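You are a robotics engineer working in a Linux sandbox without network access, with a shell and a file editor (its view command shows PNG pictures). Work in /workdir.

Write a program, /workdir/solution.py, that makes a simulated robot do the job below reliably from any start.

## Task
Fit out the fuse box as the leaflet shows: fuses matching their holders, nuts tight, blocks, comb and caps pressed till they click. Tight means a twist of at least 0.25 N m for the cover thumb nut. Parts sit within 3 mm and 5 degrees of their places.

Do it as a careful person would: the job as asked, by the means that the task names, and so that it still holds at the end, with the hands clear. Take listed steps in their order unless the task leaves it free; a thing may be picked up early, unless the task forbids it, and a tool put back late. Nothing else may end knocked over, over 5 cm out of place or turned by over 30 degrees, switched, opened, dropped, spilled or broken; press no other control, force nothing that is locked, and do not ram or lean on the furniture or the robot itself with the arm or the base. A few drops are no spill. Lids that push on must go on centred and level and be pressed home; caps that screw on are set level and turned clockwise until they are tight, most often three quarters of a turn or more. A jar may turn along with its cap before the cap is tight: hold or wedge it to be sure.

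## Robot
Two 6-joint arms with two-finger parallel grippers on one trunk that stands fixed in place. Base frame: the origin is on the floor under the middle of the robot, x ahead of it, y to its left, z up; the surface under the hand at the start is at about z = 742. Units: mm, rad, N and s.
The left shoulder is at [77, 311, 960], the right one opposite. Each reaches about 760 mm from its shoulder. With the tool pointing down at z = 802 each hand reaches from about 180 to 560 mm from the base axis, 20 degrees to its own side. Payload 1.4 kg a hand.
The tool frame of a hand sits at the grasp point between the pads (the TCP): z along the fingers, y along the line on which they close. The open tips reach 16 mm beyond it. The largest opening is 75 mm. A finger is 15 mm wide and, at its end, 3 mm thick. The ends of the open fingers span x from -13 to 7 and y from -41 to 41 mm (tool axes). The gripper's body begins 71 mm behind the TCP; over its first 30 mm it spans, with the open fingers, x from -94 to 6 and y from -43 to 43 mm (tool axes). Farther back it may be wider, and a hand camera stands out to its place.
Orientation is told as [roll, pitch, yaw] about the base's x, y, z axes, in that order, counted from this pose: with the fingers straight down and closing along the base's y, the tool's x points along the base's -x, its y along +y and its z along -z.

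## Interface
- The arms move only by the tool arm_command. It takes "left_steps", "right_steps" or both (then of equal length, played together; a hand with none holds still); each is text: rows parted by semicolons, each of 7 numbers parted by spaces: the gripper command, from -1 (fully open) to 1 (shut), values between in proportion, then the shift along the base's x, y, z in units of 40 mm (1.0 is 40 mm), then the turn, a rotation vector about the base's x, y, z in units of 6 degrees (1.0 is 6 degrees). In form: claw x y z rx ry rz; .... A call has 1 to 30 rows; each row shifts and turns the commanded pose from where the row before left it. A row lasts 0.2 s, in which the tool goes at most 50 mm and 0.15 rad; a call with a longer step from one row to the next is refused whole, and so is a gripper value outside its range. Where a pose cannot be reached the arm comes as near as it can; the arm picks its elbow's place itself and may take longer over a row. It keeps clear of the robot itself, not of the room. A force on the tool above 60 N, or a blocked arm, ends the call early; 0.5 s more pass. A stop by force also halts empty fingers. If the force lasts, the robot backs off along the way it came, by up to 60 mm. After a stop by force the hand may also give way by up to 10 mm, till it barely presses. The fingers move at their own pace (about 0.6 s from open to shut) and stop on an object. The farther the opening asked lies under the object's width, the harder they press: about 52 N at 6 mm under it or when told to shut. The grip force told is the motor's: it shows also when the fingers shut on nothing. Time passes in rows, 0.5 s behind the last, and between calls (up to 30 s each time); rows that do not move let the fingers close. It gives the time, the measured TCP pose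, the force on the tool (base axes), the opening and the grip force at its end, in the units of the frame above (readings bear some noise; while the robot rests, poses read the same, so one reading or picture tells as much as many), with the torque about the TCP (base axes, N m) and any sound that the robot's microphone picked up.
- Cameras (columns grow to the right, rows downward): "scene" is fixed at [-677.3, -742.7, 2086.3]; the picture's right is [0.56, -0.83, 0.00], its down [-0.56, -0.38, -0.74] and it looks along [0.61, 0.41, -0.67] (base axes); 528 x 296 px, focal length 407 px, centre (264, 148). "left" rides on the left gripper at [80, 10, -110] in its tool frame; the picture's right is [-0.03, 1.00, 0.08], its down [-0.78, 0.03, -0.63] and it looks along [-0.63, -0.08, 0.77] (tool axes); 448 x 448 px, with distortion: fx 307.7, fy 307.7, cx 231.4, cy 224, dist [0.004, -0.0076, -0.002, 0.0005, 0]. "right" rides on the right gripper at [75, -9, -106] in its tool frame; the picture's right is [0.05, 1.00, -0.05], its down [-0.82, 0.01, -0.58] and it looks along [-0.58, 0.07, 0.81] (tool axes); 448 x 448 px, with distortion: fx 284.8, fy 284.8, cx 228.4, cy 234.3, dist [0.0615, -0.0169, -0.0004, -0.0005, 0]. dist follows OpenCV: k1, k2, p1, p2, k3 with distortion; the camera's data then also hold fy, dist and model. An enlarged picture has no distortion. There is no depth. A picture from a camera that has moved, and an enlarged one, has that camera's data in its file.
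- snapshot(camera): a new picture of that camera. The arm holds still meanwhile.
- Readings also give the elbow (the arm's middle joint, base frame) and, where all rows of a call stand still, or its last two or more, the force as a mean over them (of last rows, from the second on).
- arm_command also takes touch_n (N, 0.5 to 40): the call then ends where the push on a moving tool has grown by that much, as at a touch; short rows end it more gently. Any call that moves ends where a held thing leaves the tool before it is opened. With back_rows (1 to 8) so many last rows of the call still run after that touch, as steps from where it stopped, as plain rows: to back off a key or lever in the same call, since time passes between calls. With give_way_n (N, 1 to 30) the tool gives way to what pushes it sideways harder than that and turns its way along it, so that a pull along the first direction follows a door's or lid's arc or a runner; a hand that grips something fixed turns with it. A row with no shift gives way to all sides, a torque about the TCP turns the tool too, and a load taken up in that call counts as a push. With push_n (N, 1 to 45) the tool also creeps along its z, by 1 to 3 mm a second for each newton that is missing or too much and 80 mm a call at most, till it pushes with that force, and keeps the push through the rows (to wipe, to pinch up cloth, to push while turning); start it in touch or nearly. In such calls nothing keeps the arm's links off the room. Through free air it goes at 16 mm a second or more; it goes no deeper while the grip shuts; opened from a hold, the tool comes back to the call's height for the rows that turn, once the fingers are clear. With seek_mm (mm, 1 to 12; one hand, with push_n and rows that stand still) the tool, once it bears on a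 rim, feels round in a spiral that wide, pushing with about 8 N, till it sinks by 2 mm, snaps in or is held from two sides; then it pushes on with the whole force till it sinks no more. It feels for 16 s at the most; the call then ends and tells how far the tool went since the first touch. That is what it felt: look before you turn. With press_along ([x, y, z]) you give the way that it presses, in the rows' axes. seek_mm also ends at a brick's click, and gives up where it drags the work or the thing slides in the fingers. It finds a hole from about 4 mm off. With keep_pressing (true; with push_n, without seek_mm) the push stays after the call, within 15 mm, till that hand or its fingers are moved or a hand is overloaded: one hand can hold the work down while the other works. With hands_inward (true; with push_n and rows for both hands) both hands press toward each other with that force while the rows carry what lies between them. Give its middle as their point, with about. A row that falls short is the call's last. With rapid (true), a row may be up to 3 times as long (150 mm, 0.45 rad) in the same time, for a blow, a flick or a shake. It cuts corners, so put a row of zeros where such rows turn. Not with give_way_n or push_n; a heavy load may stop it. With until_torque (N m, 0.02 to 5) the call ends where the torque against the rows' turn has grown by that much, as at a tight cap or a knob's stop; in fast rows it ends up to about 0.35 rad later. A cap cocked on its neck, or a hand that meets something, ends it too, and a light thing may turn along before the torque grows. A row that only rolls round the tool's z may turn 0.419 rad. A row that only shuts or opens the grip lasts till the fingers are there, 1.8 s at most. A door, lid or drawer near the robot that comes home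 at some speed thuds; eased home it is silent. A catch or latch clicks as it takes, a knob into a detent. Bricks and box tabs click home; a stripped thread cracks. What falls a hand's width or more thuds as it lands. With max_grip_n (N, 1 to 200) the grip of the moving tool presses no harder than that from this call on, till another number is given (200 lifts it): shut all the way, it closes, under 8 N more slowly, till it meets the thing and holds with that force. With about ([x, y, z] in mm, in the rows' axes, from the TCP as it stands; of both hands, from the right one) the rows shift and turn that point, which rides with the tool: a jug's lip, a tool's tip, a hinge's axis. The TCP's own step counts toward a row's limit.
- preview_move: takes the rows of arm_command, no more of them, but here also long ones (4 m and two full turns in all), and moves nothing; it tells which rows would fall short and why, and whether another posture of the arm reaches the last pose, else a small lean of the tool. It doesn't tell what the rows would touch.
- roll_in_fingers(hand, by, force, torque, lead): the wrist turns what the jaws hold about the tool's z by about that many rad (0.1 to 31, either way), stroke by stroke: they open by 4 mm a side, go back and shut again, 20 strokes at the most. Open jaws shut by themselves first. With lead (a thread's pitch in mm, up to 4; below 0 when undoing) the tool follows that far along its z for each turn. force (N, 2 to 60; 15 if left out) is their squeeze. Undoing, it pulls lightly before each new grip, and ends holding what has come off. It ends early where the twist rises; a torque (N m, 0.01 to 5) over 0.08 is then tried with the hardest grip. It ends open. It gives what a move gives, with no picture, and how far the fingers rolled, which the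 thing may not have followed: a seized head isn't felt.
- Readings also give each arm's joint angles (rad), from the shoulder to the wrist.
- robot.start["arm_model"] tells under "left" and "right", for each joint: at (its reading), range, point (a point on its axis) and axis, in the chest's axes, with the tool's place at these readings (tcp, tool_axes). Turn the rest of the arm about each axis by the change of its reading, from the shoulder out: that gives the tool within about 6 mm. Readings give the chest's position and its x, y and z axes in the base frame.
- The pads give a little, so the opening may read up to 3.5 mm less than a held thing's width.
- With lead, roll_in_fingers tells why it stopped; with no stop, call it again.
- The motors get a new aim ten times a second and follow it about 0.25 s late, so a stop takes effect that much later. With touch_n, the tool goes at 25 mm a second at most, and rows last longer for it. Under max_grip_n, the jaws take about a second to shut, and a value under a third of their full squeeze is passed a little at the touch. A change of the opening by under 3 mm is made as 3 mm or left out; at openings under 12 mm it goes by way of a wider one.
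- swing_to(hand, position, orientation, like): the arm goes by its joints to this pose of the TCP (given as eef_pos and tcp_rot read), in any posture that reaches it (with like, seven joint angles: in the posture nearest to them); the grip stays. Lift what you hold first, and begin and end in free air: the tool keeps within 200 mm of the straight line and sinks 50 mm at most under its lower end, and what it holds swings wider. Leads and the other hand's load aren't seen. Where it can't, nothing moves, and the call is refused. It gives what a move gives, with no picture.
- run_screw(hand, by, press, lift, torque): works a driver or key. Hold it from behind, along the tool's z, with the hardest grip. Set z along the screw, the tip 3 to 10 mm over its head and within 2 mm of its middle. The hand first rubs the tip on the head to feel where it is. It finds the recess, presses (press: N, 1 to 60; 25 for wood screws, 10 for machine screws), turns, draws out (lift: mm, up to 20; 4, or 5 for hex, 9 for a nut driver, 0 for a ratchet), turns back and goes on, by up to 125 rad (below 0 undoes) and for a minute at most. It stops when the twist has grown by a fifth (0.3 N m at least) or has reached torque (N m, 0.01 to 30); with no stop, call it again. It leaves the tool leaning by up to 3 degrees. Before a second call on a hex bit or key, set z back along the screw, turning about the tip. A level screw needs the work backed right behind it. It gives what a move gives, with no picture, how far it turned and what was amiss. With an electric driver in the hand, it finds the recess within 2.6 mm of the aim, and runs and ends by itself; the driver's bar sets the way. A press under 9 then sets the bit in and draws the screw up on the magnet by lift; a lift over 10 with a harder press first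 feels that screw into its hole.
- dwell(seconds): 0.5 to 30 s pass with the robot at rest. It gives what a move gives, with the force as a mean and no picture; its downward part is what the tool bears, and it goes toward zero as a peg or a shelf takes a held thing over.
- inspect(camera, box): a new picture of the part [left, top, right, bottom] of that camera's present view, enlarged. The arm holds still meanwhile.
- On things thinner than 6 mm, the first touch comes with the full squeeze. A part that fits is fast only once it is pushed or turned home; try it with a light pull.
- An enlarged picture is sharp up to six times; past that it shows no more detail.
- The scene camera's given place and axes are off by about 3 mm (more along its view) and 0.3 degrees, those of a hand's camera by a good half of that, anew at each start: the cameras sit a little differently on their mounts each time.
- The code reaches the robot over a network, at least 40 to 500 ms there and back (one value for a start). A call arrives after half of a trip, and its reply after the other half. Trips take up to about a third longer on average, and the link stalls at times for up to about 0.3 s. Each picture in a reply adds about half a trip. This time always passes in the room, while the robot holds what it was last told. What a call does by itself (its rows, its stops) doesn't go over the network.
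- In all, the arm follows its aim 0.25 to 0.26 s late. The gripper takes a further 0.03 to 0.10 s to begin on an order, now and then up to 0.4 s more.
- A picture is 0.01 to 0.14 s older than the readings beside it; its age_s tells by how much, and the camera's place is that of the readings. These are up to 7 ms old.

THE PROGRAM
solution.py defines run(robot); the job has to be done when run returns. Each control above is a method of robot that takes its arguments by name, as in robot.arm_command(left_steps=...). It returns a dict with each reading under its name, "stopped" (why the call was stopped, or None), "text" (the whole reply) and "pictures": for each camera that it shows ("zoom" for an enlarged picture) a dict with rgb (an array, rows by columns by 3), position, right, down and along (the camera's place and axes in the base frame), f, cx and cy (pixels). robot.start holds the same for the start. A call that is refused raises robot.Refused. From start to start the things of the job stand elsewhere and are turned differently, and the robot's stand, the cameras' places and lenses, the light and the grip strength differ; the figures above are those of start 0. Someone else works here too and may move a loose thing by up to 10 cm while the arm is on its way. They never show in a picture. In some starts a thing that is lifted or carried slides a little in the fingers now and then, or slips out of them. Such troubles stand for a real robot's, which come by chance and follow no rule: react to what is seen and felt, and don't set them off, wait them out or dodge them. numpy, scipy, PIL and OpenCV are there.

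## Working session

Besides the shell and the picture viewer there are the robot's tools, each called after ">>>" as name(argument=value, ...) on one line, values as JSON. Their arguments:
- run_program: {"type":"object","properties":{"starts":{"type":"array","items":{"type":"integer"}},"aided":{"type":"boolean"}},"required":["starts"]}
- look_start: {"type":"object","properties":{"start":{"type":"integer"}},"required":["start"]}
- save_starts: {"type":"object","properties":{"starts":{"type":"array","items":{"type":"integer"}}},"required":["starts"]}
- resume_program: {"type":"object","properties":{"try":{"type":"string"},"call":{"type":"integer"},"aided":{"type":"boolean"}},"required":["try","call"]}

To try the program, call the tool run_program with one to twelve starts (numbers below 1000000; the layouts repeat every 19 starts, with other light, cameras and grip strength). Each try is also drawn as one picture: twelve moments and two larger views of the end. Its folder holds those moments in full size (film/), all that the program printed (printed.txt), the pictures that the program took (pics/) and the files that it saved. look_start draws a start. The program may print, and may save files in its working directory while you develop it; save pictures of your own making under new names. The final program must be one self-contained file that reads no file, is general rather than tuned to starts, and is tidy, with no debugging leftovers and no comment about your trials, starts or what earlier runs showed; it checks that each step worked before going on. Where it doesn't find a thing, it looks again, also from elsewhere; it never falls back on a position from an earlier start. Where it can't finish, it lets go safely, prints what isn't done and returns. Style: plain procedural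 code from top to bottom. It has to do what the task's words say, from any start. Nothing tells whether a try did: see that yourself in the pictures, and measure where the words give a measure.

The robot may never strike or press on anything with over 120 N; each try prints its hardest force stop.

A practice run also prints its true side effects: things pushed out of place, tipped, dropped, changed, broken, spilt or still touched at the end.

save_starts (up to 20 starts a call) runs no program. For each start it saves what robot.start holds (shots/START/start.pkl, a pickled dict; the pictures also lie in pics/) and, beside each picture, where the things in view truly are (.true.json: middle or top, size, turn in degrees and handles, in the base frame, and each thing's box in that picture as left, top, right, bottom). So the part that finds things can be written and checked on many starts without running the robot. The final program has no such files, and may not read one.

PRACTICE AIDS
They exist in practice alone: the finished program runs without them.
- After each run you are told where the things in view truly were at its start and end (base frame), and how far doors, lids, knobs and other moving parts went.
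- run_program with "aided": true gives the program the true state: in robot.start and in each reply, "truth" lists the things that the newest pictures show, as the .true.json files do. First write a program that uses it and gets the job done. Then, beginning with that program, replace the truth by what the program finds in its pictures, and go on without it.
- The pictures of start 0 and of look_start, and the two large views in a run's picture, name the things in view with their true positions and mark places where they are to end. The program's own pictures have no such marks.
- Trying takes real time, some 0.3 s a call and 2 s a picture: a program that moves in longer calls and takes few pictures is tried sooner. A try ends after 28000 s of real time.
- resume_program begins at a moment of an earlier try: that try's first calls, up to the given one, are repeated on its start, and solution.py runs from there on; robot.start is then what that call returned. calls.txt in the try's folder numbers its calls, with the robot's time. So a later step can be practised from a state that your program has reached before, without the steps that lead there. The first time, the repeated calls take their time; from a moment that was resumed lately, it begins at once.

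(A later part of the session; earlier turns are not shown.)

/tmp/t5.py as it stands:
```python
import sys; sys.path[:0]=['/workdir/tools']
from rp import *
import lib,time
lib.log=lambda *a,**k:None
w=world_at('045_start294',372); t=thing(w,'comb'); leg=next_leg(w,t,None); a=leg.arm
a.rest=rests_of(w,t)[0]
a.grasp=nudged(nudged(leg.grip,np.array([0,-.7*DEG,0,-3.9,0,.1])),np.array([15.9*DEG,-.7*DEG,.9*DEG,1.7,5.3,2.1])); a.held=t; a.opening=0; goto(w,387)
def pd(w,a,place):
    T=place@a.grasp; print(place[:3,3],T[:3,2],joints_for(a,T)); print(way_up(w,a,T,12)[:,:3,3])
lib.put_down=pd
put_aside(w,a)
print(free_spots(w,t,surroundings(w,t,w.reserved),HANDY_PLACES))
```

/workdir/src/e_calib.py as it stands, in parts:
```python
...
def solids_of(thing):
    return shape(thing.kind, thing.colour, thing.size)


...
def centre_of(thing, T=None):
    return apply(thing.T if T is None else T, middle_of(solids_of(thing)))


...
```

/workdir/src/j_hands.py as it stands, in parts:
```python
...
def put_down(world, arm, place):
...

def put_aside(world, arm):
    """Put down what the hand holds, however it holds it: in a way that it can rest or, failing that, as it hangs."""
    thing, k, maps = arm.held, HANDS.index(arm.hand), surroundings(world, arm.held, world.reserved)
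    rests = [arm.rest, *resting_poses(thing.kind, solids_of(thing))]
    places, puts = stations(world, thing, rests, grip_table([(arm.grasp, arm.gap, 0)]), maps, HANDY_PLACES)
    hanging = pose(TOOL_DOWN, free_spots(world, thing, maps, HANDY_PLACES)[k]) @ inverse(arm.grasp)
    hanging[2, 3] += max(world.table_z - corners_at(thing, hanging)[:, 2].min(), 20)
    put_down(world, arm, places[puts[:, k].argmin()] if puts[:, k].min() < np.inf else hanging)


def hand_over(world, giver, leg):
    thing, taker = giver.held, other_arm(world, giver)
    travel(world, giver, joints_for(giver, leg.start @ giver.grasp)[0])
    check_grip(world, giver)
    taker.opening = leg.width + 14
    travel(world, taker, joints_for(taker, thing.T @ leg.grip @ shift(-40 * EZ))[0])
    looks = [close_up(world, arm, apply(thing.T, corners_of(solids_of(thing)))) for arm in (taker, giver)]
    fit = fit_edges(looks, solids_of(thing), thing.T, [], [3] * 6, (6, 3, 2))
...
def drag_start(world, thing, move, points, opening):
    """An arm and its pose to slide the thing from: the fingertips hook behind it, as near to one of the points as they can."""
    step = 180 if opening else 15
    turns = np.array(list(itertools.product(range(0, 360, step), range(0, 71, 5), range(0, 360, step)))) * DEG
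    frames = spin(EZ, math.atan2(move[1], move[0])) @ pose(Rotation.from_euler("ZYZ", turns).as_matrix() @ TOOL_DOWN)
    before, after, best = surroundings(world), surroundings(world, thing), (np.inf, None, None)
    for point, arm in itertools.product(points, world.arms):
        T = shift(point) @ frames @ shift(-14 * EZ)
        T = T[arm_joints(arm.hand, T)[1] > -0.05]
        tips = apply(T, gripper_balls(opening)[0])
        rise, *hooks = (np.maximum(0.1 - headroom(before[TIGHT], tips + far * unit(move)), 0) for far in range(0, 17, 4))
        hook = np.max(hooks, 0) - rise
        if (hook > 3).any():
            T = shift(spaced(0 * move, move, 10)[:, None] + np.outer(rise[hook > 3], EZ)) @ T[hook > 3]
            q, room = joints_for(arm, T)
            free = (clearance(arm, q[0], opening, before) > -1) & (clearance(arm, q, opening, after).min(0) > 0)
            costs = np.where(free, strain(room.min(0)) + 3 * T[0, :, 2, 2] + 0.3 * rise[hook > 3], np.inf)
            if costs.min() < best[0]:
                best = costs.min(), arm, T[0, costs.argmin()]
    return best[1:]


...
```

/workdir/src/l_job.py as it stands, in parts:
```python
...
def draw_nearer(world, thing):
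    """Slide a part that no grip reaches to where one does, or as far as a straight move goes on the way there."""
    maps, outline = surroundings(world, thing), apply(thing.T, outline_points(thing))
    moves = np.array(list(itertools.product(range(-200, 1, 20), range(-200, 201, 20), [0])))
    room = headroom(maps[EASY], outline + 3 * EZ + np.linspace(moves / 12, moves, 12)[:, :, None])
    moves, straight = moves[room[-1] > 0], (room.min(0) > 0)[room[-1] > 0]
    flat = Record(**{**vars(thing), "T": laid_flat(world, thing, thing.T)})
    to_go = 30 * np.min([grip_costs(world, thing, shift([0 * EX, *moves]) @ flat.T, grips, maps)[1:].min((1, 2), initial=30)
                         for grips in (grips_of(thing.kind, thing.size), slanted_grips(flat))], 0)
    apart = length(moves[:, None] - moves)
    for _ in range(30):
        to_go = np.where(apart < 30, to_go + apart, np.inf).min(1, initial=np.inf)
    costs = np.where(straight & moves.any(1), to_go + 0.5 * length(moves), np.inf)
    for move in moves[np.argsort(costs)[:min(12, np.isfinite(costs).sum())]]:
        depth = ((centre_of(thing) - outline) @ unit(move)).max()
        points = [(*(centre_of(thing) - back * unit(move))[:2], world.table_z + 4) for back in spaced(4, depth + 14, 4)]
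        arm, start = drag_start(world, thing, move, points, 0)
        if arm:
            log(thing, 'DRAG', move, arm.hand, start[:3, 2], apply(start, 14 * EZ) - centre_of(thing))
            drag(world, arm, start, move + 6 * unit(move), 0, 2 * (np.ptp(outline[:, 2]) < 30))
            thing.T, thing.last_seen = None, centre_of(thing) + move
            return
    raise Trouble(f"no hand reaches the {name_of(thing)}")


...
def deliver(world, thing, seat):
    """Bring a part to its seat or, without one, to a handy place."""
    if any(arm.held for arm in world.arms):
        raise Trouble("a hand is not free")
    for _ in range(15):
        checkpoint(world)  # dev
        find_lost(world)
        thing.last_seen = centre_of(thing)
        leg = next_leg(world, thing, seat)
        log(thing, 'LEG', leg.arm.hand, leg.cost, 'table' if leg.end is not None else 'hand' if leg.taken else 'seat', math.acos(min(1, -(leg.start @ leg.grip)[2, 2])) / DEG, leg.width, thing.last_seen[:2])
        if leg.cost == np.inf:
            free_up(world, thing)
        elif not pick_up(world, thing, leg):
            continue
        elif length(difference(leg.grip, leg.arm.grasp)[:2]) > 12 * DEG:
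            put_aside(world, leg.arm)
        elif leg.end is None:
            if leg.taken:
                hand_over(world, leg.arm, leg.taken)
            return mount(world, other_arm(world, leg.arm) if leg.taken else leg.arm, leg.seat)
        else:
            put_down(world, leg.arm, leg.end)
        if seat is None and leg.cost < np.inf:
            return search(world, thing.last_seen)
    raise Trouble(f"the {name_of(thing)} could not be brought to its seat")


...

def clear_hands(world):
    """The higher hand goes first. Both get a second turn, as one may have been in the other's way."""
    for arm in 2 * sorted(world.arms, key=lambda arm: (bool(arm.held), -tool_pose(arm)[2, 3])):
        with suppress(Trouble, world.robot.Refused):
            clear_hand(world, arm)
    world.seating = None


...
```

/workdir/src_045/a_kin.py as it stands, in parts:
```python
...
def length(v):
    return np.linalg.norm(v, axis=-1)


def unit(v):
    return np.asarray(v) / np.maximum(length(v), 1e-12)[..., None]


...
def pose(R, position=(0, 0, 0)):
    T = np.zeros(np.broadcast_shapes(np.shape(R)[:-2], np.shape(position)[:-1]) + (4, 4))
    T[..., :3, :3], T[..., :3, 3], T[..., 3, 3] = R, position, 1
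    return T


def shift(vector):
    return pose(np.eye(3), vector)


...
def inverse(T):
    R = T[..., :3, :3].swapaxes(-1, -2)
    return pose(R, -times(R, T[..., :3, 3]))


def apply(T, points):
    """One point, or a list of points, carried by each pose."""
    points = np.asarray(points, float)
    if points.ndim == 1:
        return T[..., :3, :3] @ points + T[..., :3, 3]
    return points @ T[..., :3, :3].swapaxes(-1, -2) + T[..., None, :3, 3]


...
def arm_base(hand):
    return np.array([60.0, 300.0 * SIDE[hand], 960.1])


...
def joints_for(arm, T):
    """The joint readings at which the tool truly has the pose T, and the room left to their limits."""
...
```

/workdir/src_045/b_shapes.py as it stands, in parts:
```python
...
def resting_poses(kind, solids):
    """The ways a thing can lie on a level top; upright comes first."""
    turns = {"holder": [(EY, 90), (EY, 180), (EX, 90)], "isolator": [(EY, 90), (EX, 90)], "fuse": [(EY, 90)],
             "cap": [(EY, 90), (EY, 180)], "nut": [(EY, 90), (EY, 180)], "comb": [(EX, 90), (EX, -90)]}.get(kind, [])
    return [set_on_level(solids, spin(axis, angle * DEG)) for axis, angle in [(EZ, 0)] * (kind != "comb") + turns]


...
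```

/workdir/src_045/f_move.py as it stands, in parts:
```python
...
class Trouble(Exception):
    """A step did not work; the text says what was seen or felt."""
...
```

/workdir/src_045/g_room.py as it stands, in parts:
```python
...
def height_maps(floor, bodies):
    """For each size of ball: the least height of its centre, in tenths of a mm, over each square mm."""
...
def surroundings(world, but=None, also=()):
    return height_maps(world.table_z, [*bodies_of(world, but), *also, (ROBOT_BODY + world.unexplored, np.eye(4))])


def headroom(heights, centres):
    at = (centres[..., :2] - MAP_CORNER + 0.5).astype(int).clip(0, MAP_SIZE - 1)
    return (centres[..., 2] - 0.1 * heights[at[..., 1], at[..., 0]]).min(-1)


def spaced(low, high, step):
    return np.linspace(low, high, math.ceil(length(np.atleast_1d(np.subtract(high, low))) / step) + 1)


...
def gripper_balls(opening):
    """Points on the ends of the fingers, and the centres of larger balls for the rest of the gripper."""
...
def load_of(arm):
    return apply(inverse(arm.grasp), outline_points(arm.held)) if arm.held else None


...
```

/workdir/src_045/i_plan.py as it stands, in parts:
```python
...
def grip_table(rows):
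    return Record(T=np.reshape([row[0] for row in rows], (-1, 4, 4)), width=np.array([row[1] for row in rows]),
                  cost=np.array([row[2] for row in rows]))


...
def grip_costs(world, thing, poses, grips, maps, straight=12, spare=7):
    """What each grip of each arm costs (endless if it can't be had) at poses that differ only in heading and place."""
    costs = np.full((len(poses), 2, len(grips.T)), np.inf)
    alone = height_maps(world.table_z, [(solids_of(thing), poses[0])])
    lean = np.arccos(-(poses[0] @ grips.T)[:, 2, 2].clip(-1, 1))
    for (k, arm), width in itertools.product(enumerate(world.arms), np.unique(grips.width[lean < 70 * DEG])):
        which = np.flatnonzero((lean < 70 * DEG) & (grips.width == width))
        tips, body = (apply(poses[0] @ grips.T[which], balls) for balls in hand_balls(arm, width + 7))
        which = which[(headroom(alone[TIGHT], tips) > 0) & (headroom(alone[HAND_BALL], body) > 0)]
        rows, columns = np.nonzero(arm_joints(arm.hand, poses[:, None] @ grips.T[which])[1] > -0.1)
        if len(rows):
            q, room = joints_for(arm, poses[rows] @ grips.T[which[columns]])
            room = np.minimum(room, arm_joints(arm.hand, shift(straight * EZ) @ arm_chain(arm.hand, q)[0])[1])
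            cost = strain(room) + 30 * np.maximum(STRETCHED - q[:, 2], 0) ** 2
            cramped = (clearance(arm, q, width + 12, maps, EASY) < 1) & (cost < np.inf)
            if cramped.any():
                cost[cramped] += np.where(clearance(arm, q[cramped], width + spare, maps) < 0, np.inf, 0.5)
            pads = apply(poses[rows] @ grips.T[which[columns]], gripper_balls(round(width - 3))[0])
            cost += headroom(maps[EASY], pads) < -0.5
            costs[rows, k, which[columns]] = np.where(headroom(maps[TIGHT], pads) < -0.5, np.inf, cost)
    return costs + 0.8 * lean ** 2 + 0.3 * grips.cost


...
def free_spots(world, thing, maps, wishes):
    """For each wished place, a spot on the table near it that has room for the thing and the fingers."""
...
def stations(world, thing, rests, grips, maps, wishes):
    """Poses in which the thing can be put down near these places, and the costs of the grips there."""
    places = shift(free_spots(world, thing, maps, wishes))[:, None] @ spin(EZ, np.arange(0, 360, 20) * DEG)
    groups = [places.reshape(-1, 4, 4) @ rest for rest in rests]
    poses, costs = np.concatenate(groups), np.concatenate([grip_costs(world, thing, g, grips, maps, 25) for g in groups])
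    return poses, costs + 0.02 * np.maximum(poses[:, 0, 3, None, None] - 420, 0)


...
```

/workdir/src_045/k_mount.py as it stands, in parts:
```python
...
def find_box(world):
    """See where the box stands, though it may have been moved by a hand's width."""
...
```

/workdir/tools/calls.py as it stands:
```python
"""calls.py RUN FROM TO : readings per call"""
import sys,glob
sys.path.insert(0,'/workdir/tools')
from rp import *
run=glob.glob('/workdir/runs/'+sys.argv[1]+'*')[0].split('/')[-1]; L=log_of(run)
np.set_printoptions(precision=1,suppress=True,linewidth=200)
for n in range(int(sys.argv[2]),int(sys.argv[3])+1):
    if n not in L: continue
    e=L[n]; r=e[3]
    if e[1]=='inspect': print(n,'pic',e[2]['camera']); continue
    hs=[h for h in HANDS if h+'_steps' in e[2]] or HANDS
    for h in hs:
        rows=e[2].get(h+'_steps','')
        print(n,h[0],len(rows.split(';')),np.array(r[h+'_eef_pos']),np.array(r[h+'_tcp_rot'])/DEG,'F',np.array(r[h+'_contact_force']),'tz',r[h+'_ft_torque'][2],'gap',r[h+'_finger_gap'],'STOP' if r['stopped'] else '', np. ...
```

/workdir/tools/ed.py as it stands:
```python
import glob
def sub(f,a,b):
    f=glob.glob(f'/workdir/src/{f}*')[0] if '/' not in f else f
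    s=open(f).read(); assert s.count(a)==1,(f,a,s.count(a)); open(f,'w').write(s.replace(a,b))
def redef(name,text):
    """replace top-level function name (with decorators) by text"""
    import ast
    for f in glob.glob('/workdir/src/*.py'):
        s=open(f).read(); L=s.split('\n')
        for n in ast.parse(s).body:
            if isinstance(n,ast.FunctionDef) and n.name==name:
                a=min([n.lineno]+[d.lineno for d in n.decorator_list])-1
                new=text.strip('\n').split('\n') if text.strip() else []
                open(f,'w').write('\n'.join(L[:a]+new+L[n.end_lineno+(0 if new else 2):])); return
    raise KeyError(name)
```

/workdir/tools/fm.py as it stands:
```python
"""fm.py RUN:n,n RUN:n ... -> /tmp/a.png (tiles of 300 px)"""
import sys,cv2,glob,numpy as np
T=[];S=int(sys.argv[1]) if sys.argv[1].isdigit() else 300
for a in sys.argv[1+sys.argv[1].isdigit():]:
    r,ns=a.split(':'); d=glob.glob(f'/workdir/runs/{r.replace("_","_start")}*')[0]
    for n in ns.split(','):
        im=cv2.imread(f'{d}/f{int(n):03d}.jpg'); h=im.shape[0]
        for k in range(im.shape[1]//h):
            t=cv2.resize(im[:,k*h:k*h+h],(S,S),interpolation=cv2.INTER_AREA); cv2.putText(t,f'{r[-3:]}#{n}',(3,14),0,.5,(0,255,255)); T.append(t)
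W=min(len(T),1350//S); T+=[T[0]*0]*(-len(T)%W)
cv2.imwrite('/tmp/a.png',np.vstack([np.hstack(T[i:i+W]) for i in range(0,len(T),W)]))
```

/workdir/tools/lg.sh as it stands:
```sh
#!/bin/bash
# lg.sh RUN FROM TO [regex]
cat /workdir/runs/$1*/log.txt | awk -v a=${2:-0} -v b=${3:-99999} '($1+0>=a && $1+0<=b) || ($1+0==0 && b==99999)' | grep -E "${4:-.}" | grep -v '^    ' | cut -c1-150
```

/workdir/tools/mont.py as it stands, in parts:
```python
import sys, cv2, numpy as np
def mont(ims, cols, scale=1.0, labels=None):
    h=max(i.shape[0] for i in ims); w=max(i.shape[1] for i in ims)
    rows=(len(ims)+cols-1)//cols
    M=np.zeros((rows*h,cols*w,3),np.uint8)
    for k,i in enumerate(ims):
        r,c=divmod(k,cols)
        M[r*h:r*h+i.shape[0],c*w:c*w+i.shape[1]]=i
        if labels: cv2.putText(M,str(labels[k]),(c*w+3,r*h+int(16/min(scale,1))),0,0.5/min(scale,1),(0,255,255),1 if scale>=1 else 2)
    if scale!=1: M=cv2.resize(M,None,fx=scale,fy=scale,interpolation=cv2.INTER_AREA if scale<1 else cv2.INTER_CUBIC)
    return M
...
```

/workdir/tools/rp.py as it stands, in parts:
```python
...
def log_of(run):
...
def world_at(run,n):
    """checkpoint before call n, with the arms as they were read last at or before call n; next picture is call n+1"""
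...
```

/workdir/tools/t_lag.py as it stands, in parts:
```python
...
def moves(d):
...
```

```bash
cd /workdir && python3 - <<'E'
import sys; sys.path.insert(0,'tools')
from ed import *
sub('l_','''    for move in moves[np.argsort(costs)[:min(12, np.isfinite(costs).sum())]]:
        depth = ((centre_of(thing) - outline) @ unit(move)).max()
        points = [(*(centre_of(thing) - back * unit(move))[:2], world.table_z + 4) for back in spaced(4, depth + 14, 4)]
''','''    for off_centre, move in itertools.product((0, 0.7, -0.7), moves[np.argsort(costs)[:min(20, np.isfinite(costs).sum())]]):
        across = np.cross(unit(move), EZ)
        depth, breadth = ((centre_of(thing) - outline) @ np.transpose([unit(move), across])).max(0)
        middle = np.append(centre_of(thing)[:2], world.table_z + 4) + off_centre * breadth * across
        points = middle - np.outer(spaced(-depth if off_centre else 4, depth + 14, 4), unit(move))
''')
redef('put_aside','''
def put_aside(world, arm):
    """Put down what the hand holds, however it holds it: in a way that it can rest or, failing that, as it hangs.
    It is let go as low over the table as the fingers allow."""
    thing, k, maps = arm.held, HANDS.index(arm.hand), surroundings(world, arm.held, world.reserved)
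    solids, grip = solids_of(thing), grip_table([(arm.grasp, arm.gap, 0)])
    resting = [arm.rest, *resting_poses(thing.kind, solids)]
    for rise in (0, 6, 14):
        places, puts = stations(world, thing, shift(rise * EZ) @ resting, grip, maps, HANDY_PLACES)
        if puts[:, k].min() < np.inf:
            return put_down(world, arm, places[puts[:, k].argmin()])
    spot = np.array(free_spots(world, thing, maps, HANDY_PLACES)[k])
    outward = (spot - arm_base(arm.hand)) * (1, 1, 0)
    tool = pose(rot(np.cross(unit(outward), EZ), max(length(outward) - 400, 0) / 300) @ TOOL_DOWN, spot)
    lowest = apply(tool, [*load_of(arm), *gripper_balls(FULL_OPENING)[0]])[:, 2].min()
    put_down(world, arm, shift((world.table_z + 3 - lowest) * EZ) @ tool @ inverse(arm.grasp))
''')
sub('l_','''    if any(arm.held for arm in world.arms):
        raise Trouble("a hand is not free")
    for _ in range(15):''','''    for _ in range(15):''')
sub('l_','''                clear_hands(world)
                find_box(world)''','''                clear_hands(world)
                if any(arm.held for arm in world.arms):
                    raise Trouble("a hand is not free")
                find_box(world)''')
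E
python3 /tmp/t5.py; cat > /tmp/t7.py <<'E'
import sys; sys.path[:0]=['/workdir/tools']
from rp import *
import lib,time
lib.log=lambda *a,**k:None
lib.drag=lambda w,a,s,m,o,p:print('  drag',m.round(),a.hand,s[:3,2].round(2),s[:3,1].round(2),p,'q2',joints_for(a,s)[0][2].round(2),apply(s,14*EZ)-centre_of(t))
for dx in (-4,0,5,10,15):
    w=world_at('045_start290',371); t=thing(w,'comb'); t.T=shift(dx*EX)@t.T; t0=time.time()
    try: draw_nearer(w,t)
    except Trouble as e: print(e)
    print(dx,time.time()-t0)
E
python3 /tmp/t7.py
```

```text
[599.88 398.78 768.84] [ 0.38  0.07 -0.92] (array([ 0.15,  0.87,  1.31,  0.54,  0.04, -0.23]), array(1.))
[[570.   390.   800.23]
 [570.   390.   812.23]
 [570.   390.   827.23]
 [570.   390.   842.23]]
[(np.int64(570), np.int64(390), 738.8147586647765), (np.int64(460), np.int64(-320), 738.8147586647765), (np.int64(560), np.int64(400), 738.8147586647765), (np.int64(590), np.int64(-590), 738.8147586647765)]
  drag [-42. 106.   0.] left [ 0.71  0.28 -0.64] [-0.6  -0.24 -0.77] 2 q2 0.57 [  8.77 -21.92   5.02]
-4 3.906824827194214
  drag [-22.  66.   0.] left [ 0.8  -0.16 -0.57] [0.59 0.14 0.79] 2 q2 0.63 [  8.38 -25.15   7.  ]
0 5.752915382385254
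  drag [-42. 106.   0.] left [ 0.86 -0.12 -0.5 ] [0.45 0.65 0.61] 2 q2 0.53 [  7.31 -18.28   9.3 ]
5 3.6537673473358154
  drag [-104.  104.    0.] left [ 0.77 -0.   -0.64] [-0.56  0.5  -0.66] 2 q2 0.81 [-47.79   3.36   8.02]
10 11.162906408309937
no hand reaches the comb
15 26.116609811782837
```

```bash
cd /workdir && python3 - <<'E'
import sys; sys.path.insert(0,'tools')
from ed import *
sub('i_','''    alone = height_maps(world.table_z, [(solids_of(thing), poses[0])])
''','''    alone = height_maps(world.table_z, [] if any(arm.held for arm in world.arms) else [(solids_of(thing), poses[0])])
''')
sub('j_','''    before, after, best = surroundings(world), surroundings(world, thing), (np.inf, None, None)
''','''    before, after, best = surroundings(world), surroundings(world, thing), (np.inf, None, None)
    alone = height_maps(0, [(solids_of(thing), thing.T)])[TIGHT]
''')
sub('j_','''        rise, *hooks = (np.maximum(0.1 - headroom(before[TIGHT], tips + far * unit(move)), 0) for far in range(0, 17, 4))
        hook = np.max(hooks, 0) - rise
''','''        rise = np.maximum(0.1 - headroom(before[TIGHT], tips), 0)
        hook = np.max([0.1 - headroom(alone, tips + far * unit(move)) for far in (4, 8, 12, 16)], 0) - rise
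''')
E
python3 /tmp/t5.py | head -1; python3 /tmp/t7.py
```

```text
[551.24 410.43 744.05] [ 0.44  0.58 -0.68] (array([-0.02,  0.75,  1.89, -0.09,  0.65,  0.5 ]), array(0.88))
  drag [-42. 106.   0.] left [ 0.71  0.28 -0.64] [-0.6  -0.24 -0.77] 2 q2 0.57 [  8.77 -21.92   5.02]
-4 4.093518018722534
  drag [-22.  66.   0.] left [ 0.8  -0.16 -0.57] [0.59 0.14 0.79] 2 q2 0.63 [  8.38 -25.15   7.  ]
0 6.209698438644409
  drag [-42. 106.   0.] left [ 0.86 -0.12 -0.5 ] [0.45 0.65 0.61] 2 q2 0.53 [  7.31 -18.28   9.3 ]
5 3.919501781463623
no hand reaches the comb
10 20.09174370765686
no hand reaches the comb
15 17.54745841026306
```

```bash
cd /workdir && for n in 286 288 296 297 298 302; do echo == $n; grep -E "TROU" runs/045_start$n/log.txt | cut -c1-200 | sed 's/(the readings are from after the stop); the commanded pose is now the measured one//'; done
```

```text
== 286
338  TROUBLE the arm did not get there @ make_room deliver put_down let_go set_opening play 
640  TROUBLE stopped in row 6 (right hand): the held thing left the tool; the commanded pose is now the measured one @ fit_part deliver put_down come_over travel play 
1108  TROUBLE the arm did not get there @ fit_part deliver mount let_go set_opening play 
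1439  TROUBLE the blue fuse does not go home @ fit_part deliver mount 
== 288
646  TROUBLE stopped in row 3 (right hand): the held thing left the tool; the commanded pose is now the measured one @ fit_part deliver pick_up withdraw steer play 
== 296
791  TROUBLE stopped in row 5 (left hand): the held thing left the tool; the commanded pose is now the measured one @ fit_part deliver mount come_over travel play 
1029  TROUBLE the arm did not get there @ fit_part deliver mount secure tighten let_go set_opening play 
== 297
1145  TROUBLE that is out of the left arm's reach @ fit_part deliver mount feel_in settle steer 
== 298
275  TROUBLE the fingers closed to 0.0 mm, not on the comb @ make_room deliver pick_up close_on 
719  TROUBLE stopped in row 3 (left hand): the held thing left the tool; the commanded pose is now the measured one @ fit_part deliver pick_up withdraw steer play 
791  TROUBLE stopped in row 3 (right hand): the held thing left the tool; the commanded pose is now the measured one @ fit_part deliver pick_up withdraw steer play 
== 302
383  TROUBLE stopped in row 4 (left hand): the held thing left the tool; the commanded pose is now the measured one @ make_room deliver pick_up withdraw steer play 
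1112  TROUBLE the arm did not get there @ fit_part deliver mount secure tighten let_go set_opening play 
1239  TROUBLE the nut is not down on the cover @ fit_part deliver mount secure 
```

```bash
cd /workdir && grep -h -B1 "did not get there" runs/045_*/log.txt | grep -v TROUB | cut -c1-260; grep -h "out of reach" runs/045_*/log.txt | cut -c1-260; python3 tools/calls.py 045_start286 334 339 j| grep -v " r 1" | cut -c1-150;  python3 tools/calls.py 045_start286 1105 1108 j| cut -c1-150; tools/lg.sh 045_start297 1120 1150 'LEG|off|peck|lower|MISS|TROU'; python3 tools/calls.py 045_start297 1142 1145 j| cut -c1-150
```

```text
337  >> left hand out of reach, approached as far as the arm can: row 1 (row 1: the arm can't take that pose from this posture; short by 0.0 mm and 0.052 rad) 
--
1107  >> left hand out of reach, approached as far as the arm can: row 1 (row 1: the arm can't take that pose from this posture; short by 0.0 mm and 0.07 rad) 
--
1028  >> left hand out of reach, approached as far as the arm can: row 1 (row 1: the arm can't take that pose from this posture; short by 0.0 mm and 0.052 rad) 
--
1111  >> left hand out of reach, approached as far as the arm can: row 1 (row 1: the arm can't take that pose from this posture; short by 0.0 mm and 0.052 rad) 
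337  >> left hand out of reach, approached as far as the arm can: row 1 (row 1: the arm can't take that pose from this posture; short by 0.0 mm and 0.052 rad) 
1107  >> left hand out of reach, approached as far as the arm can: row 1 (row 1: the arm can't take that pose from this posture; short by 0.0 mm and 0.07 rad) 
1028  >> left hand out of reach, approached as far as the arm can: row 1 (row 1: the arm can't take that pose from this posture; short by 0.0 mm and 0.052 rad) 
1111  >> left hand out of reach, approached as far as the arm can: row 1 (row 1: the arm can't take that pose from this posture; short by 0.0 mm and 0.052 rad) 
334 l 1 [380.1 614.9 776.7] [  1.2 -35.2  39.7] F [-1.  -0.4  2.3] tz 0.01 gap 5.4  [-0.78, 0.6, 0.0, 2.0, -0.08, 1.54, -0.07]
335 l 1 [380.  615.  776.7] [  1.2 -35.3  39.7] F [0.2 0.9 2.6] tz 0.05 gap 5.4  [-0.78, 0.6, 0.0, 2.0, -0.08, 1.54, -0.07]
336 l 2 [380.1 615.5 775.2] [  1.3 -35.6  39.7] F [-3.7 -2.7  5.7] tz 0.02 gap 5.4  [-0.78, 0.6, 0.0, 2.01, -0.09, 1.54, -0.07]
337 l 2 [380.8 616.9 777. ] [  1.2 -36.1  39.9] F [-0.6  0.   0.2] tz -0.02 gap 17.3  [-0.78, 0.6, 0.0, 2.01, -0.1, 1.54, -0.07]
338 l 1 [380.8 616.9 777. ] [  1.2 -36.1  39.9] F [ 0.1 -0.1  0.3] tz -0.02 gap 17.3  [-0.78, 0.6, 0.0, 2.01, -0.1, 1.54, -0.07]
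339 l 1 [380.8 616.9 777. ] [  1.2 -36.1  39.9] F [0.  0.2 0.1] tz -0.02 gap 17.3  [-0.78, 0.6, 0.0, 2.01, -0.1, 1.54, -0.07]
1105 l 4 [443.1 -18.3 850.4] [  3.1 -39.8 -61.3] F [ 1.8 -2.2  4.3] tz -0.03 gap 25.1  [0.65, 0.56, 0.0, 1.75, 0.17, 1.36, -0.33]
1106 r 19 [ 175.4 -593.7 1086.7] [  0.3 -24.9 -68.8] F [-0.1 -1.5  1.4] tz 0.0 gap 74.8  [-1.2, 0.01, 0.0, 1.4, 1.3, 1.57, 0.0]
1107 l 2 [443.1 -19.3 851.4] [  3.1 -39.9 -61.3] F [ 1.1 -1.2 -0.2] tz -0.02 gap 34.3  [0.65, 0.56, 0.0, 1.75, 0.17, 1.36, -0.32]
1108 l 1 [443.1 -19.3 851.4] [  3.1 -39.9 -61.3] F [ 0.  -0.9 -0.1] tz 0.01 gap 34.3  [0.65, 0.56, 0.0, 1.75, 0.17, 1.36, -0.32]
1108 r 1 [ 175.5 -593.7 1086.7] [  0.3 -24.9 -68.7] F [ 0.7 -0.7  0.9] tz -0.03 gap 74.8  [-1.2, 0.01, 0.0, 1.4, 1.3, 1.57, 0.0]
1139 bfuse off [0.4 -0.6 -6.4 3.1 -1.7 34] (1, 1.4) T? 
1145 bfuse off [0.2 -0.5 -6.1 0.8 -0.4 28.1] (2, 0.4) T? 
1145  TROUBLE that is out of the left arm's reach @ fit_part deliver mount feel_in settle steer 
1142 pic left
1143 pic left
1144 pic right
1145 pic right
```

```bash
cd /workdir && grep RESYNC runs/04[45]_*/log.txt | cut -c6-120; tools/lg.sh 045_start297 1125 1165 . | cut -c1-130; tools/lg.sh 045_start302 1100 1300 'twists|SEATED|TROU|DONE|LEG' | tail -32
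```

```text
044_start266/log.txt:1108  RESYNC left [-0.5 -0.7 -0.3 1.1 3.5 -5.6] 
044_start271/log.txt:1267  RESYNC right [0.2 -0.5 0.2 1.6 -6.0 -4.6] 
044_start272/log.txt:1715  RESYNC left [-0.1 -0.0 0.1 -0.6 -8.3 -0.4] 
044_start272/log.txt:1742  RESYNC right [-0.2 -0.3 -0.1 0.4 -1.8 -7.7] 
044_start272/log.txt:1747  RESYNC left [-0.4 0.0 -0.2 0.6 8.7 -6.0] 
044_start273/log.txt:1876  RESYNC right [-0.0 -0.2 0.2 -1.4 -6.1 -5.5] 
044_start274/log.txt:1144  RESYNC left [-0.1 0.6 -1.3 -0.0 -0.0 -4.3] 
044_start275/log.txt:808  RESYNC right [-1.2 1.8 -0.4 -0.1 6.6 -11.0] 
044_start277/log.txt:422  RESYNC right [0.5 0.4 -0.1 4.3 -6.6 2.3] 
044_start277/log.txt:754  RESYNC right [0.4 -0.4 0.2 0.3 -0.1 -8.5] 
044_start277/log.txt:795  RESYNC right [0.8 -0.5 0.8 -0.8 0.8 -8.0] 
044_start279/log.txt:614  RESYNC right [0.3 -0.5 -0.5 -1.7 -4.0 -5.7] 
044_start279/log.txt:1079  RESYNC right [-0.2 0.4 1.0 2.2 1.8 5.3] 
044_start279/log.txt:1392  RESYNC left [0.1 -0.8 -0.1 1.0 1.8 -10.4] 
044_start280/log.txt:62  RESYNC left [-0.3 -0.7 0.4 -4.7 -1.1 -5.0] 
044_start280/log.txt:138  RESYNC left [0.3 0.9 -0.8 5.2 -0.0 5.5] 
044_start280/log.txt:148  RESYNC left [-0.3 -0.7 0.6 -5.2 -1.0 -4.7] 
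044_start280/log.txt:525  RESYNC left [-0.1 0.7 -0.7 4.9 6.0 2.3] 
044_start280/log.txt:1327  RESYNC left [0.8 -0.4 0.2 -5.6 -3.7 -1.2] 
044_start282/log.txt:815  RESYNC left [0.3 -0.1 -0.5 7.0 0.5 -3.0] 
044_start282/log.txt:1587  RESYNC left [0.2 0.0 -0.4 -8.0 -2.9 6.3] 
045_start286/log.txt:345  RESYNC left [-0.2 -0.7 -0.7 -21.3 -1.5 -14.8] 
045_start286/log.txt:1115  RESYNC left [-0.4 -0.3 -0.3 -4.0 -11.6 -24.0] 
045_start287/log.txt:1363  RESYNC left [-0.4 -0.6 -0.0 -0.8 2.5 -6.9] 
045_start292/log.txt:979  RESYNC right [0.4 -0.3 0.5 3.7 -2.1 -6.1] 
045_start292/log.txt:1008  RESYNC right [-0.4 -0.1 -1.0 -5.8 4.1 4.6] 
045_start292/log.txt:1271  RESYNC right [0.5 -0.2 0.8 7.2 -6.1 0.9] 
045_start292/log.txt:1347  RESYNC right [-0.0 0.8 -0.2 -5.2 5.0 -3.9] 
045_start292/log.txt:1826  RESYNC right [-0.2 -0.1 -0.4 1.0 -4.9 6.2] 
045_start296/log.txt:1367  RESYNC left [-0.1 0.0 0.2 -0.4 8.0 0.3] 
045_start298/log.txt:769  RESYNC right [0.2 -0.1 -0.1 1.9 -2.2 -7.7] 
045_start298/log.txt:866  RESYNC left [0.2 0.4 -0.2 8.4 0.2 -1.5] 
045_start298/log.txt:1618  RESYNC left [-0.6 -0.4 0.5 -7.9 0.0 0.2] 
045_start302/log.txt:852  RESYNC right [0.4 -0.6 0.4 0.2 -3.6 -6.5] 
045_start303/log.txt:920  RESYNC left [-0.5 -0.4 -0.3 -1.0 7.4 -0.8] 
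1127 bfuse closed 9.1 10.3 [-0.2 0.1 -0.2 -0.6 1.6 1.5] 
1129 bfuse in hand .67 [-0.1 0.5 -0.0 0.0 -0.2 0.4] #115
1133 bfuse measure .72 [-0.2 0.9 -0.2 0.4] .78 [0.0 -0.1 -0.0 -0.6 0.0 1.0] #116
1139 bfuse measure .72 .71 [0.3 0.4 0.1 0.9] [-0.5 1.6 2.2 -1.5] .64 [0.1 -0.5 -6.3 1.0 -0.1 -1.1] #117
1139 bfuse off [0.4 -0.6 -6.4 3.1 -1.7 34] (1, 1.4) T? 
1145 bfuse measure .68 .73 [0.8 0.5 -2.4 1.5] [-0.1 0.2 -0.2 -1.5] .65 [-0.1 0.0 -6.2 -0.0 -0.1 0.0] #118
1145 bfuse off [0.2 -0.5 -6.1 0.8 -0.4 28.1] (2, 0.4) T? 
1145  TROUBLE that is out of the left arm's reach @ fit_part deliver mount feel_in settle steer 
1154 bfuse in hand .66 [-0.0 -0.7 0.0 0.0 -0.1 -0.1] #119
1162 bfuse examine .78 [361 381 751] [0.6 1.9 0.0] .48 flat #120
1109 nut twists 7.6 [-1.0 28.0 36 43 44 52] T? 
1112  TROUBLE the arm did not get there @ fit_part deliver mount secure tighten let_go set_opening play 
1127 nut SEATED? .70 [1.0 -1.2 0.4] [0.2 -0.1 0.9] 
1127 nut DONE T? 
1127 nut LEG right .24 seat 5.0 23.1 [557 -435] 
1170 nut SEATED? .63 [-0.5 -2.2 0.4] [0.8 0.4 5.1] 
1182 nut twists .67 [5.0 1.0 5.0] T? 
1190 nut twists 1.3 [1.0 3.0 3.0] T? 
1198 nut twists 2.0 [16.0 16.0 0.0] T? 
1206 nut twists 2.7 [10.0 13.0 11.0] T? 
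1213 nut twists 3.1 [4.0 19.0] T? 
1228 nut twists 3.4 [1.0 3.0 11.0 7.0 21.0 29.0 31 33 38 42 39] T? 
1233 nut SEATED? .56 [0.5 1.5 0.0] [-0.7 0.4 3.6] 
1236 nut SEATED? .78 [0.8 -0.6 -0.0] [0.3 0.6 4.2] 
1239 nut SEATED? .70 [0.8 0.6 -0.4] [-0.7 0.6 3.8] 
1239  TROUBLE the nut is not down on the cover @ fit_part deliver mount secure 
1259 nut twists 4.0 [4.0 -2.0 5.0] T? 
1268 nut twists 4.7 [5.0 7.0 3.0] T? 
1284 nut twists 5.4 [4.0 3.0 4.0 1.0 2.0 4.0 2.0 1.0 4.0 -1.0 0.0] T? 
```

```bash
cd /workdir && python3 tools/calls.py 045_start286 338 346 j| grep " l " | cut -c1-150; python3 - <<'E'
import sys; sys.path[:0]=['/workdir/tools']
from rp import *
L=log_of('045_start286')
for n in range(335,346):
    kw=L[n][2]; s=kw.get('left_steps')
    if s:
        r=np.array([x.split() for x in s.split(';')],float); print(n,r[0,0],r[:,1:4].sum(0)*40,r[:,4:].sum(0)*6)
    else: print(n,L[n][1],list(kw))
print(L[337][3]['text'])
E
```

```text
338 l 1 [380.8 616.9 777. ] [  1.2 -36.1  39.9] F [ 0.1 -0.1  0.3] tz -0.02 gap 17.3  [-0.78, 0.6, 0.0, 2.01, -0.1, 1.54, -0.07]
339 l 1 [380.8 616.9 777. ] [  1.2 -36.1  39.9] F [0.  0.2 0.1] tz -0.02 gap 17.3  [-0.78, 0.6, 0.0, 2.01, -0.1, 1.54, -0.07]
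340 l 1 [380.8 616.9 777. ] [  1.2 -36.1  39.9] F [ 0.7  0.  -0.3] tz 0.01 gap 17.3  [-0.78, 0.6, 0.0, 2.01, -0.1, 1.54, -0.07]
341 l 1 [380.8 616.9 777. ] [  1.2 -36.1  39.9] F [ 0.1  0.7 -0.1] tz 0.01 gap 17.3  [-0.78, 0.6, 0.0, 2.01, -0.1, 1.54, -0.07]
342 l 1 [380.8 616.9 777. ] [  1.2 -36.1  39.9] F [ 0.5 -0.3  0.9] tz 0.0 gap 17.3  [-0.78, 0.6, 0.0, 2.01, -0.1, 1.54, -0.07]
343 l 2 [379.5 615.3 776.1] [  1.3 -35.6  39.8] F [-0.6 -0.7  0.7] tz -0.04 gap 25.4  [-0.78, 0.6, 0.0, 2.01, -0.09, 1.54, -0.07]
344 l 4 [371.1 601.9 802.6] [  1.3 -37.1  39.7] F [ 2.9  4.1 -1.4] tz 0.01 gap 25.4  [-0.77, 0.48, 0.0, 2.1, -0.08, 1.55, -0.06]
345 l 11 [ 167.5  581.1 1066.5] [  0.1 -24.6  68. ] F [ 0.3 -0.1  0.5] tz -0.04 gap 25.4  [-1.21, -0.07, 0.0, 1.56, 1.22, 1.56, -0.02]
346 l 1 [ 167.5  581.1 1066.5] [  0.1 -24.6  68. ] F [ 0.5 -0.6  0.1] tz -0.02 gap 25.4  [-1.21, -0.07, 0.0, 1.56, 1.22, 1.56, -0.02]
335 1.0 [-1.28 -1.96 -1.48] [-0.41  0.3  -0.06]
336 1.0 [-1.07 -0.2  -7.27] [-0.21  0.17  0.15]
337 0.536 [0. 0. 0.] [0. 0. 0.]
338 dwell ['seconds']
339 dwell ['seconds']
340 dwell ['seconds']
341 0.536 [0. 0. 0.] [0. 0. 0.]
342 0.536 [0. 0. 0.] [0. 0. 0.]
343 0.32533 [0. 0. 0.] [0. 0. 0.]
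344 0.32533 [-1.13 -2.79 46.33] [ 1.15 -1.26 -0.12]
345 0.32533 [-205.85  -21.34  265.48] [-10.74   6.39  28.33]
time: 594.3
left_eef_pos: [380.8, 616.9, 777.0]
left_tcp_rot: [0.021, -0.63, 0.696]
left_contact_force: [-0.6, 0.0, 0.2]
left_mean force: [0.37, 0.6, -0.03]
left_ft_torque: [-0.04, -0.01, -0.02]
left_finger_gap: 17.3
left_grasp_force: 0.0
left_joint angles: [-0.784, 0.6, 0.0, 2.009, -0.096, 1.539, -0.072]
left_elbow: [180.1, 419.0, 1177.9]
left hand out of reach, approached as far as the arm can: row 1 (row 1: the arm can't take that pose from this posture; short by 0.0 mm and 0.052 rad)
right_eef_pos: [174.6, -593.0, 1085.2]
right_tcp_rot: [-0.007, -0.436, -1.189]
right_contact_force: [0.2, -0.3, -1.0]
right_mean force: [0.1, 0.27, -1.03]
right_ft_torque: [-0.02, 0.0, 0.0]
right_finger_gap: 56.4
right_grasp_force: 0.1
right_joint angles: [-1.196, 0.002, 0.0, 1.414, 1.292, 1.574, -0.007]
right_elbow: [67.1, -319.1, 1224.0]
left joints allow a turn about the tool's z of: [1.92, -2.094]
chest position: [0.2, 0.1, 959.8]
chest axes: [[1.0, 0.0, 0.0], [0.0, 1.0, 0.0], [0.0, 0.0, 1.0]]
```

```bash
cd /workdir && tools/lg.sh 045_start286 1215 1510 'fuse (LEG|off|peck|lowered|MISS|DONE|measure)|TROU' | cut -c1-125 | sed 's/ T? $//' | awk 'NR<22 || NR>62'; tools/lg.sh 045_start298 255 300 'comb' | cut -c1-125
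```

```text
1237 bfuse LEG left .48 seat 15.0 10.7 [575 505] 
1253 bfuse measure .72 [0.2 -0.9 -1.2 0.4] .52 [-1.3 -9.9 -0.0 -0.4 0.5 -0.7] #132
1259 bfuse measure .72 .70 [0.3 -1.9 0.3 0.4] [-0.2 -0.3 -0.8 -0.8] .52 [-2.5 3.4 1.4 -1.6 -1.2 0.9] #133
1259 bfuse off [-1.9 3.3 1.4 -0.3 -0.8 39] (1, 0.8)
1264 bfuse measure .72 .68 [0.6 -1.9 2.2 1.1] [0.0 0.2 -0.0 -0.8] .57 [-2.2 1.4 1.1 -1.0 -1.2 -0.3] #134
1264 bfuse off [-2.2 1.6 1.4 0.0 -2.0 29.0] (1, 0.5)
1269 bfuse measure .73 .68 [0.6 -2.2 2.0 1.0] [-0.0 -0.2 -0.1 -0.8] .59 [1.3 0.8 6.1 -0.5 0.1 -0.3] #135
1269 bfuse off [1.4 1.0 6.1 -0.9 0.4 29.8] (1, 0.5)
1270 bfuse peck [0.0 0.0 0.0] (1, 0.4)
1273 bfuse lowered [0.1 -0.5 23.9] [-0.7 0.3 4.0] 
1273 bfuse MISS
1279 bfuse peck [-0.0 1.2 0.0] (5, 0.5)
1282 bfuse lowered [0.6 -1.6 24.0] [0.8 -0.7 5.0] 
1282 bfuse MISS
1289 bfuse peck [-1.0 -0.6 -0.0] (5, 0.9)
1292 bfuse lowered [-0.0 0.1 23.9] [-1.0 0.9 3.1] 
1292 bfuse MISS
1296 bfuse peck [1.0 -0.6 0.0] (3, 0.5)
1301 bfuse lowered [0.5 0.3 23.7] [-0.5 0.1 5.2] 
1301 bfuse MISS
1307 bfuse measure .72 .70 [0.2 -1.5 1.7 0.5] [-0.0 -2.0 -0.3 -0.9] .67 [-0.1 -0.9 0.1 1.0 -0.1 -0.6] #136
1439  TROUBLE the blue fuse does not go home @ fit_part deliver mount 
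1461 bfuse LEG left .09 seat .00 10.7 [412 402] 
1475 bfuse measure .74 [0.2 -1.6 1.4 -0.2] .49 [1.3 1.7 0.0 1.8 -0.0 4.1] #144
1481 bfuse measure .72 .76 [0.0 -1.8 0.1 -0.1] [-0.2 0.2 -1.4 -1.8] .58 [-0.2 -0.0 -0.1 -0.4 -0.2 -0.5] #145
1481 bfuse off [-0.3 0.1 -0.3 -1.0 0.4 37] (1, 1.4)
1487 bfuse measure .71 .75 [0.3 -2.3 1.7 0.0] [0.1 0.1 0.2 -2.0] .56 [-0.0 -0.1 -0.1 0.1 -0.2 -0.0] #146
1487 bfuse off [0.0 -0.1 -0.1 -0.5 0.5 29.3] (2, 0.6)
1493 bfuse peck [0.0 0.0 0.0] (5, 0.5)
1499 bfuse lowered [0.5 -0.2 -0.1] [0.9 0.3 0.7] 
1504 bfuse measure .70 [0.1 -1.8 0.7 0.4] .93 [-0.2 1.4 -0.0 1.2 0.2 1.1] #147
1504 bfuse DONE
1504 rfuse LEG left .09 seat .00 10.7 [339 430] 
264 comb LEG left 9.1 table 51.1 9 [752 338] 
267 comb examine .68 [752 338 749] [0.8 0.9 0.2] .41 flat #27
275 comb closed .00 9 [0.5 -0.7 -0.0 -7.5 -3.7 0.2] 
275  TROUBLE the fingers closed to 0.0 mm, not on the comb @ make_room deliver pick_up close_on 
286 comb LEG left 13.6 table 42.1 8 [753 339] 
290 comb examine .04 [753 339 749] [0.9 -3.3 0.1] .00 flat #29
297 comb examine .80 [778 310 749] [-0.6 -2.4 -0.8] .57 flat #30
297 comb ends .70 .16 
297 comb LEG left inf table 56.4 25 [778 308] 
297 comb DRAG [-40 20.0 0.0] left [0.8 -0.2 -0.6] [16.9 -8.5 7.7] 
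```

```bash
cd /workdir && python3 tools/fm.py 330 045_286:135,137,141,146; python3 tools/calls.py 045_start298 266 276 j | cut -c1-150;  tools/lg.sh 045_start286 1302 1440 'fuse (off|lowered)' | cut -c1-75 | sed 's/ T? $//' | awk '{printf "%s; ",$0} NR%2==0{print ""}' | sed 's/bfuse//g'
```

```text
266 l 1 [723.9 319.2 810.3] [-35.6 -45.7  45.5] F [-8.8 -1.2  0.8] tz 0.05 gap 43.7  [-0.07, 1.11, 0.0, 1.1, -0.04, 1.52, 0.48]
267 pic left
268 l 2 [724.1 319.1 809.9] [-35.5 -45.8  45.2] F [-3.4 -0.4 -0.5] tz 0.01 gap 15.5  [-0.07, 1.12, 0.0, 1.1, -0.04, 1.52, 0.48]
269 l 5 [723.3 319.7 779.5] [-32.2 -43.6  42.4] F [-8.1 -0.4  1.4] tz 0.01 gap 15.5  [-0.07, 1.2, 0.0, 1.01, 0.02, 1.51, 0.46]
270 l 1 [724.3 320.5 778.9] [-32.4 -43.4  42.8] F [-3.4 -0.4  1.2] tz -0.02 gap 15.5  [-0.08, 1.21, 0.0, 1.0, 0.02, 1.51, 0.47]
271 l 1 [723.8 318.2 766.2] [-31.9 -43.3  42.2] F [-7.8 -0.7  1.6] tz -0.04 gap 15.5  [-0.07, 1.24, 0.0, 0.99, 0.01, 1.52, 0.47]
272 l 1 [724.5 321.1 763.3] [-31.8 -43.3  42.3] F [-3.5  0.2  0.3] tz 0.0 gap 15.5  [-0.08, 1.25, 0.0, 0.98, 0.01, 1.51, 0.47]
273 l 1 [725.8 321.  765.9] [-32.1 -43.4  42.5] F [-1.   1.   0.1] tz 0.02 gap 15.5  [-0.08, 1.25, 0.0, 0.97, 0.02, 1.51, 0.47]
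274 l 1 [725.2 320.9 765.2] [-31.6 -43.2  42.4] F [-6.2 -0.1  1.2] tz 0.03 gap 15.5  [-0.08, 1.25, 0.0, 0.97, 0.03, 1.52, 0.47]
275 l 2 [729.9 321.7 771.6] [-32.7 -43.7  43. ] F [-0.1  1.4  0.8] tz 0.03 gap 0.0  [-0.08, 1.25, 0.0, 0.95, 0.03, 1.51, 0.47]
276 l 1 [729.9 321.7 771.6] [-32.7 -43.7  43. ] F [-0.2 -0.9  0.5] tz 0.01 gap 0.0  [-0.08, 1.25, 0.0, 0.95, 0.03, 1.51, 0.47]
276 r 1 [ 173.7 -592.7 1086.8] [ -0.4 -24.6 -68.3] F [ 0.   0.  -0.3] tz 0.0 gap 59.9  [-1.2, 0.01, 0.0, 1.4, 1.31, 1.58, -0.0]
1307  off [-0.5 -1.0 0.5 0.3 0.3 31] (3, 0.5); 1313  lowered [0.3 0.8 23.8] [-1.0 0.9 3.2] ; 
1324  lowered [-0.5 -0.6 23.5] [-2.1 1.4 4.6] ; 1333  lowered [-0.3 -0.1 23.7] [-0.2 -0.2 5.5] ; 
1342  lowered [0.9 -0.1 24.0] [-0.9 1.1 3.5] ; 1348  off [-0.7 -0.3 0.2 0.3 -0.4 29.2] (5, 0.1); 
1359  lowered [-1.1 -1.0 9.0] [-0.8 -0.1 3.8] ; 1368  lowered [1.3 -0.5 23.6] [1.1 -1.4 4.9] ; 
1379  lowered [0.2 0.3 23.5] [1.0 -1.4 5.2] ; 1389  lowered [-0.1 0.1 23.9] [0.5 -0.2 4.3] ; 
1395  off [-0.1 -0.3 0.1 1.2 0.3 28.6] (5, 0.8); 1406  lowered [-0.1 -0.5 23.8] [-0.3 -0.2 5.5] ; 
1418  lowered [0.4 0.1 9.5] [-0.5 -0.4 4.1] ; 1426  lowered [0.8 0.8 24.2] [-0.5 0.3 3.1] ; 
1438  lowered [-0.2 -0.4 23.9] [-1.0 0.3 5.0] ; 
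```

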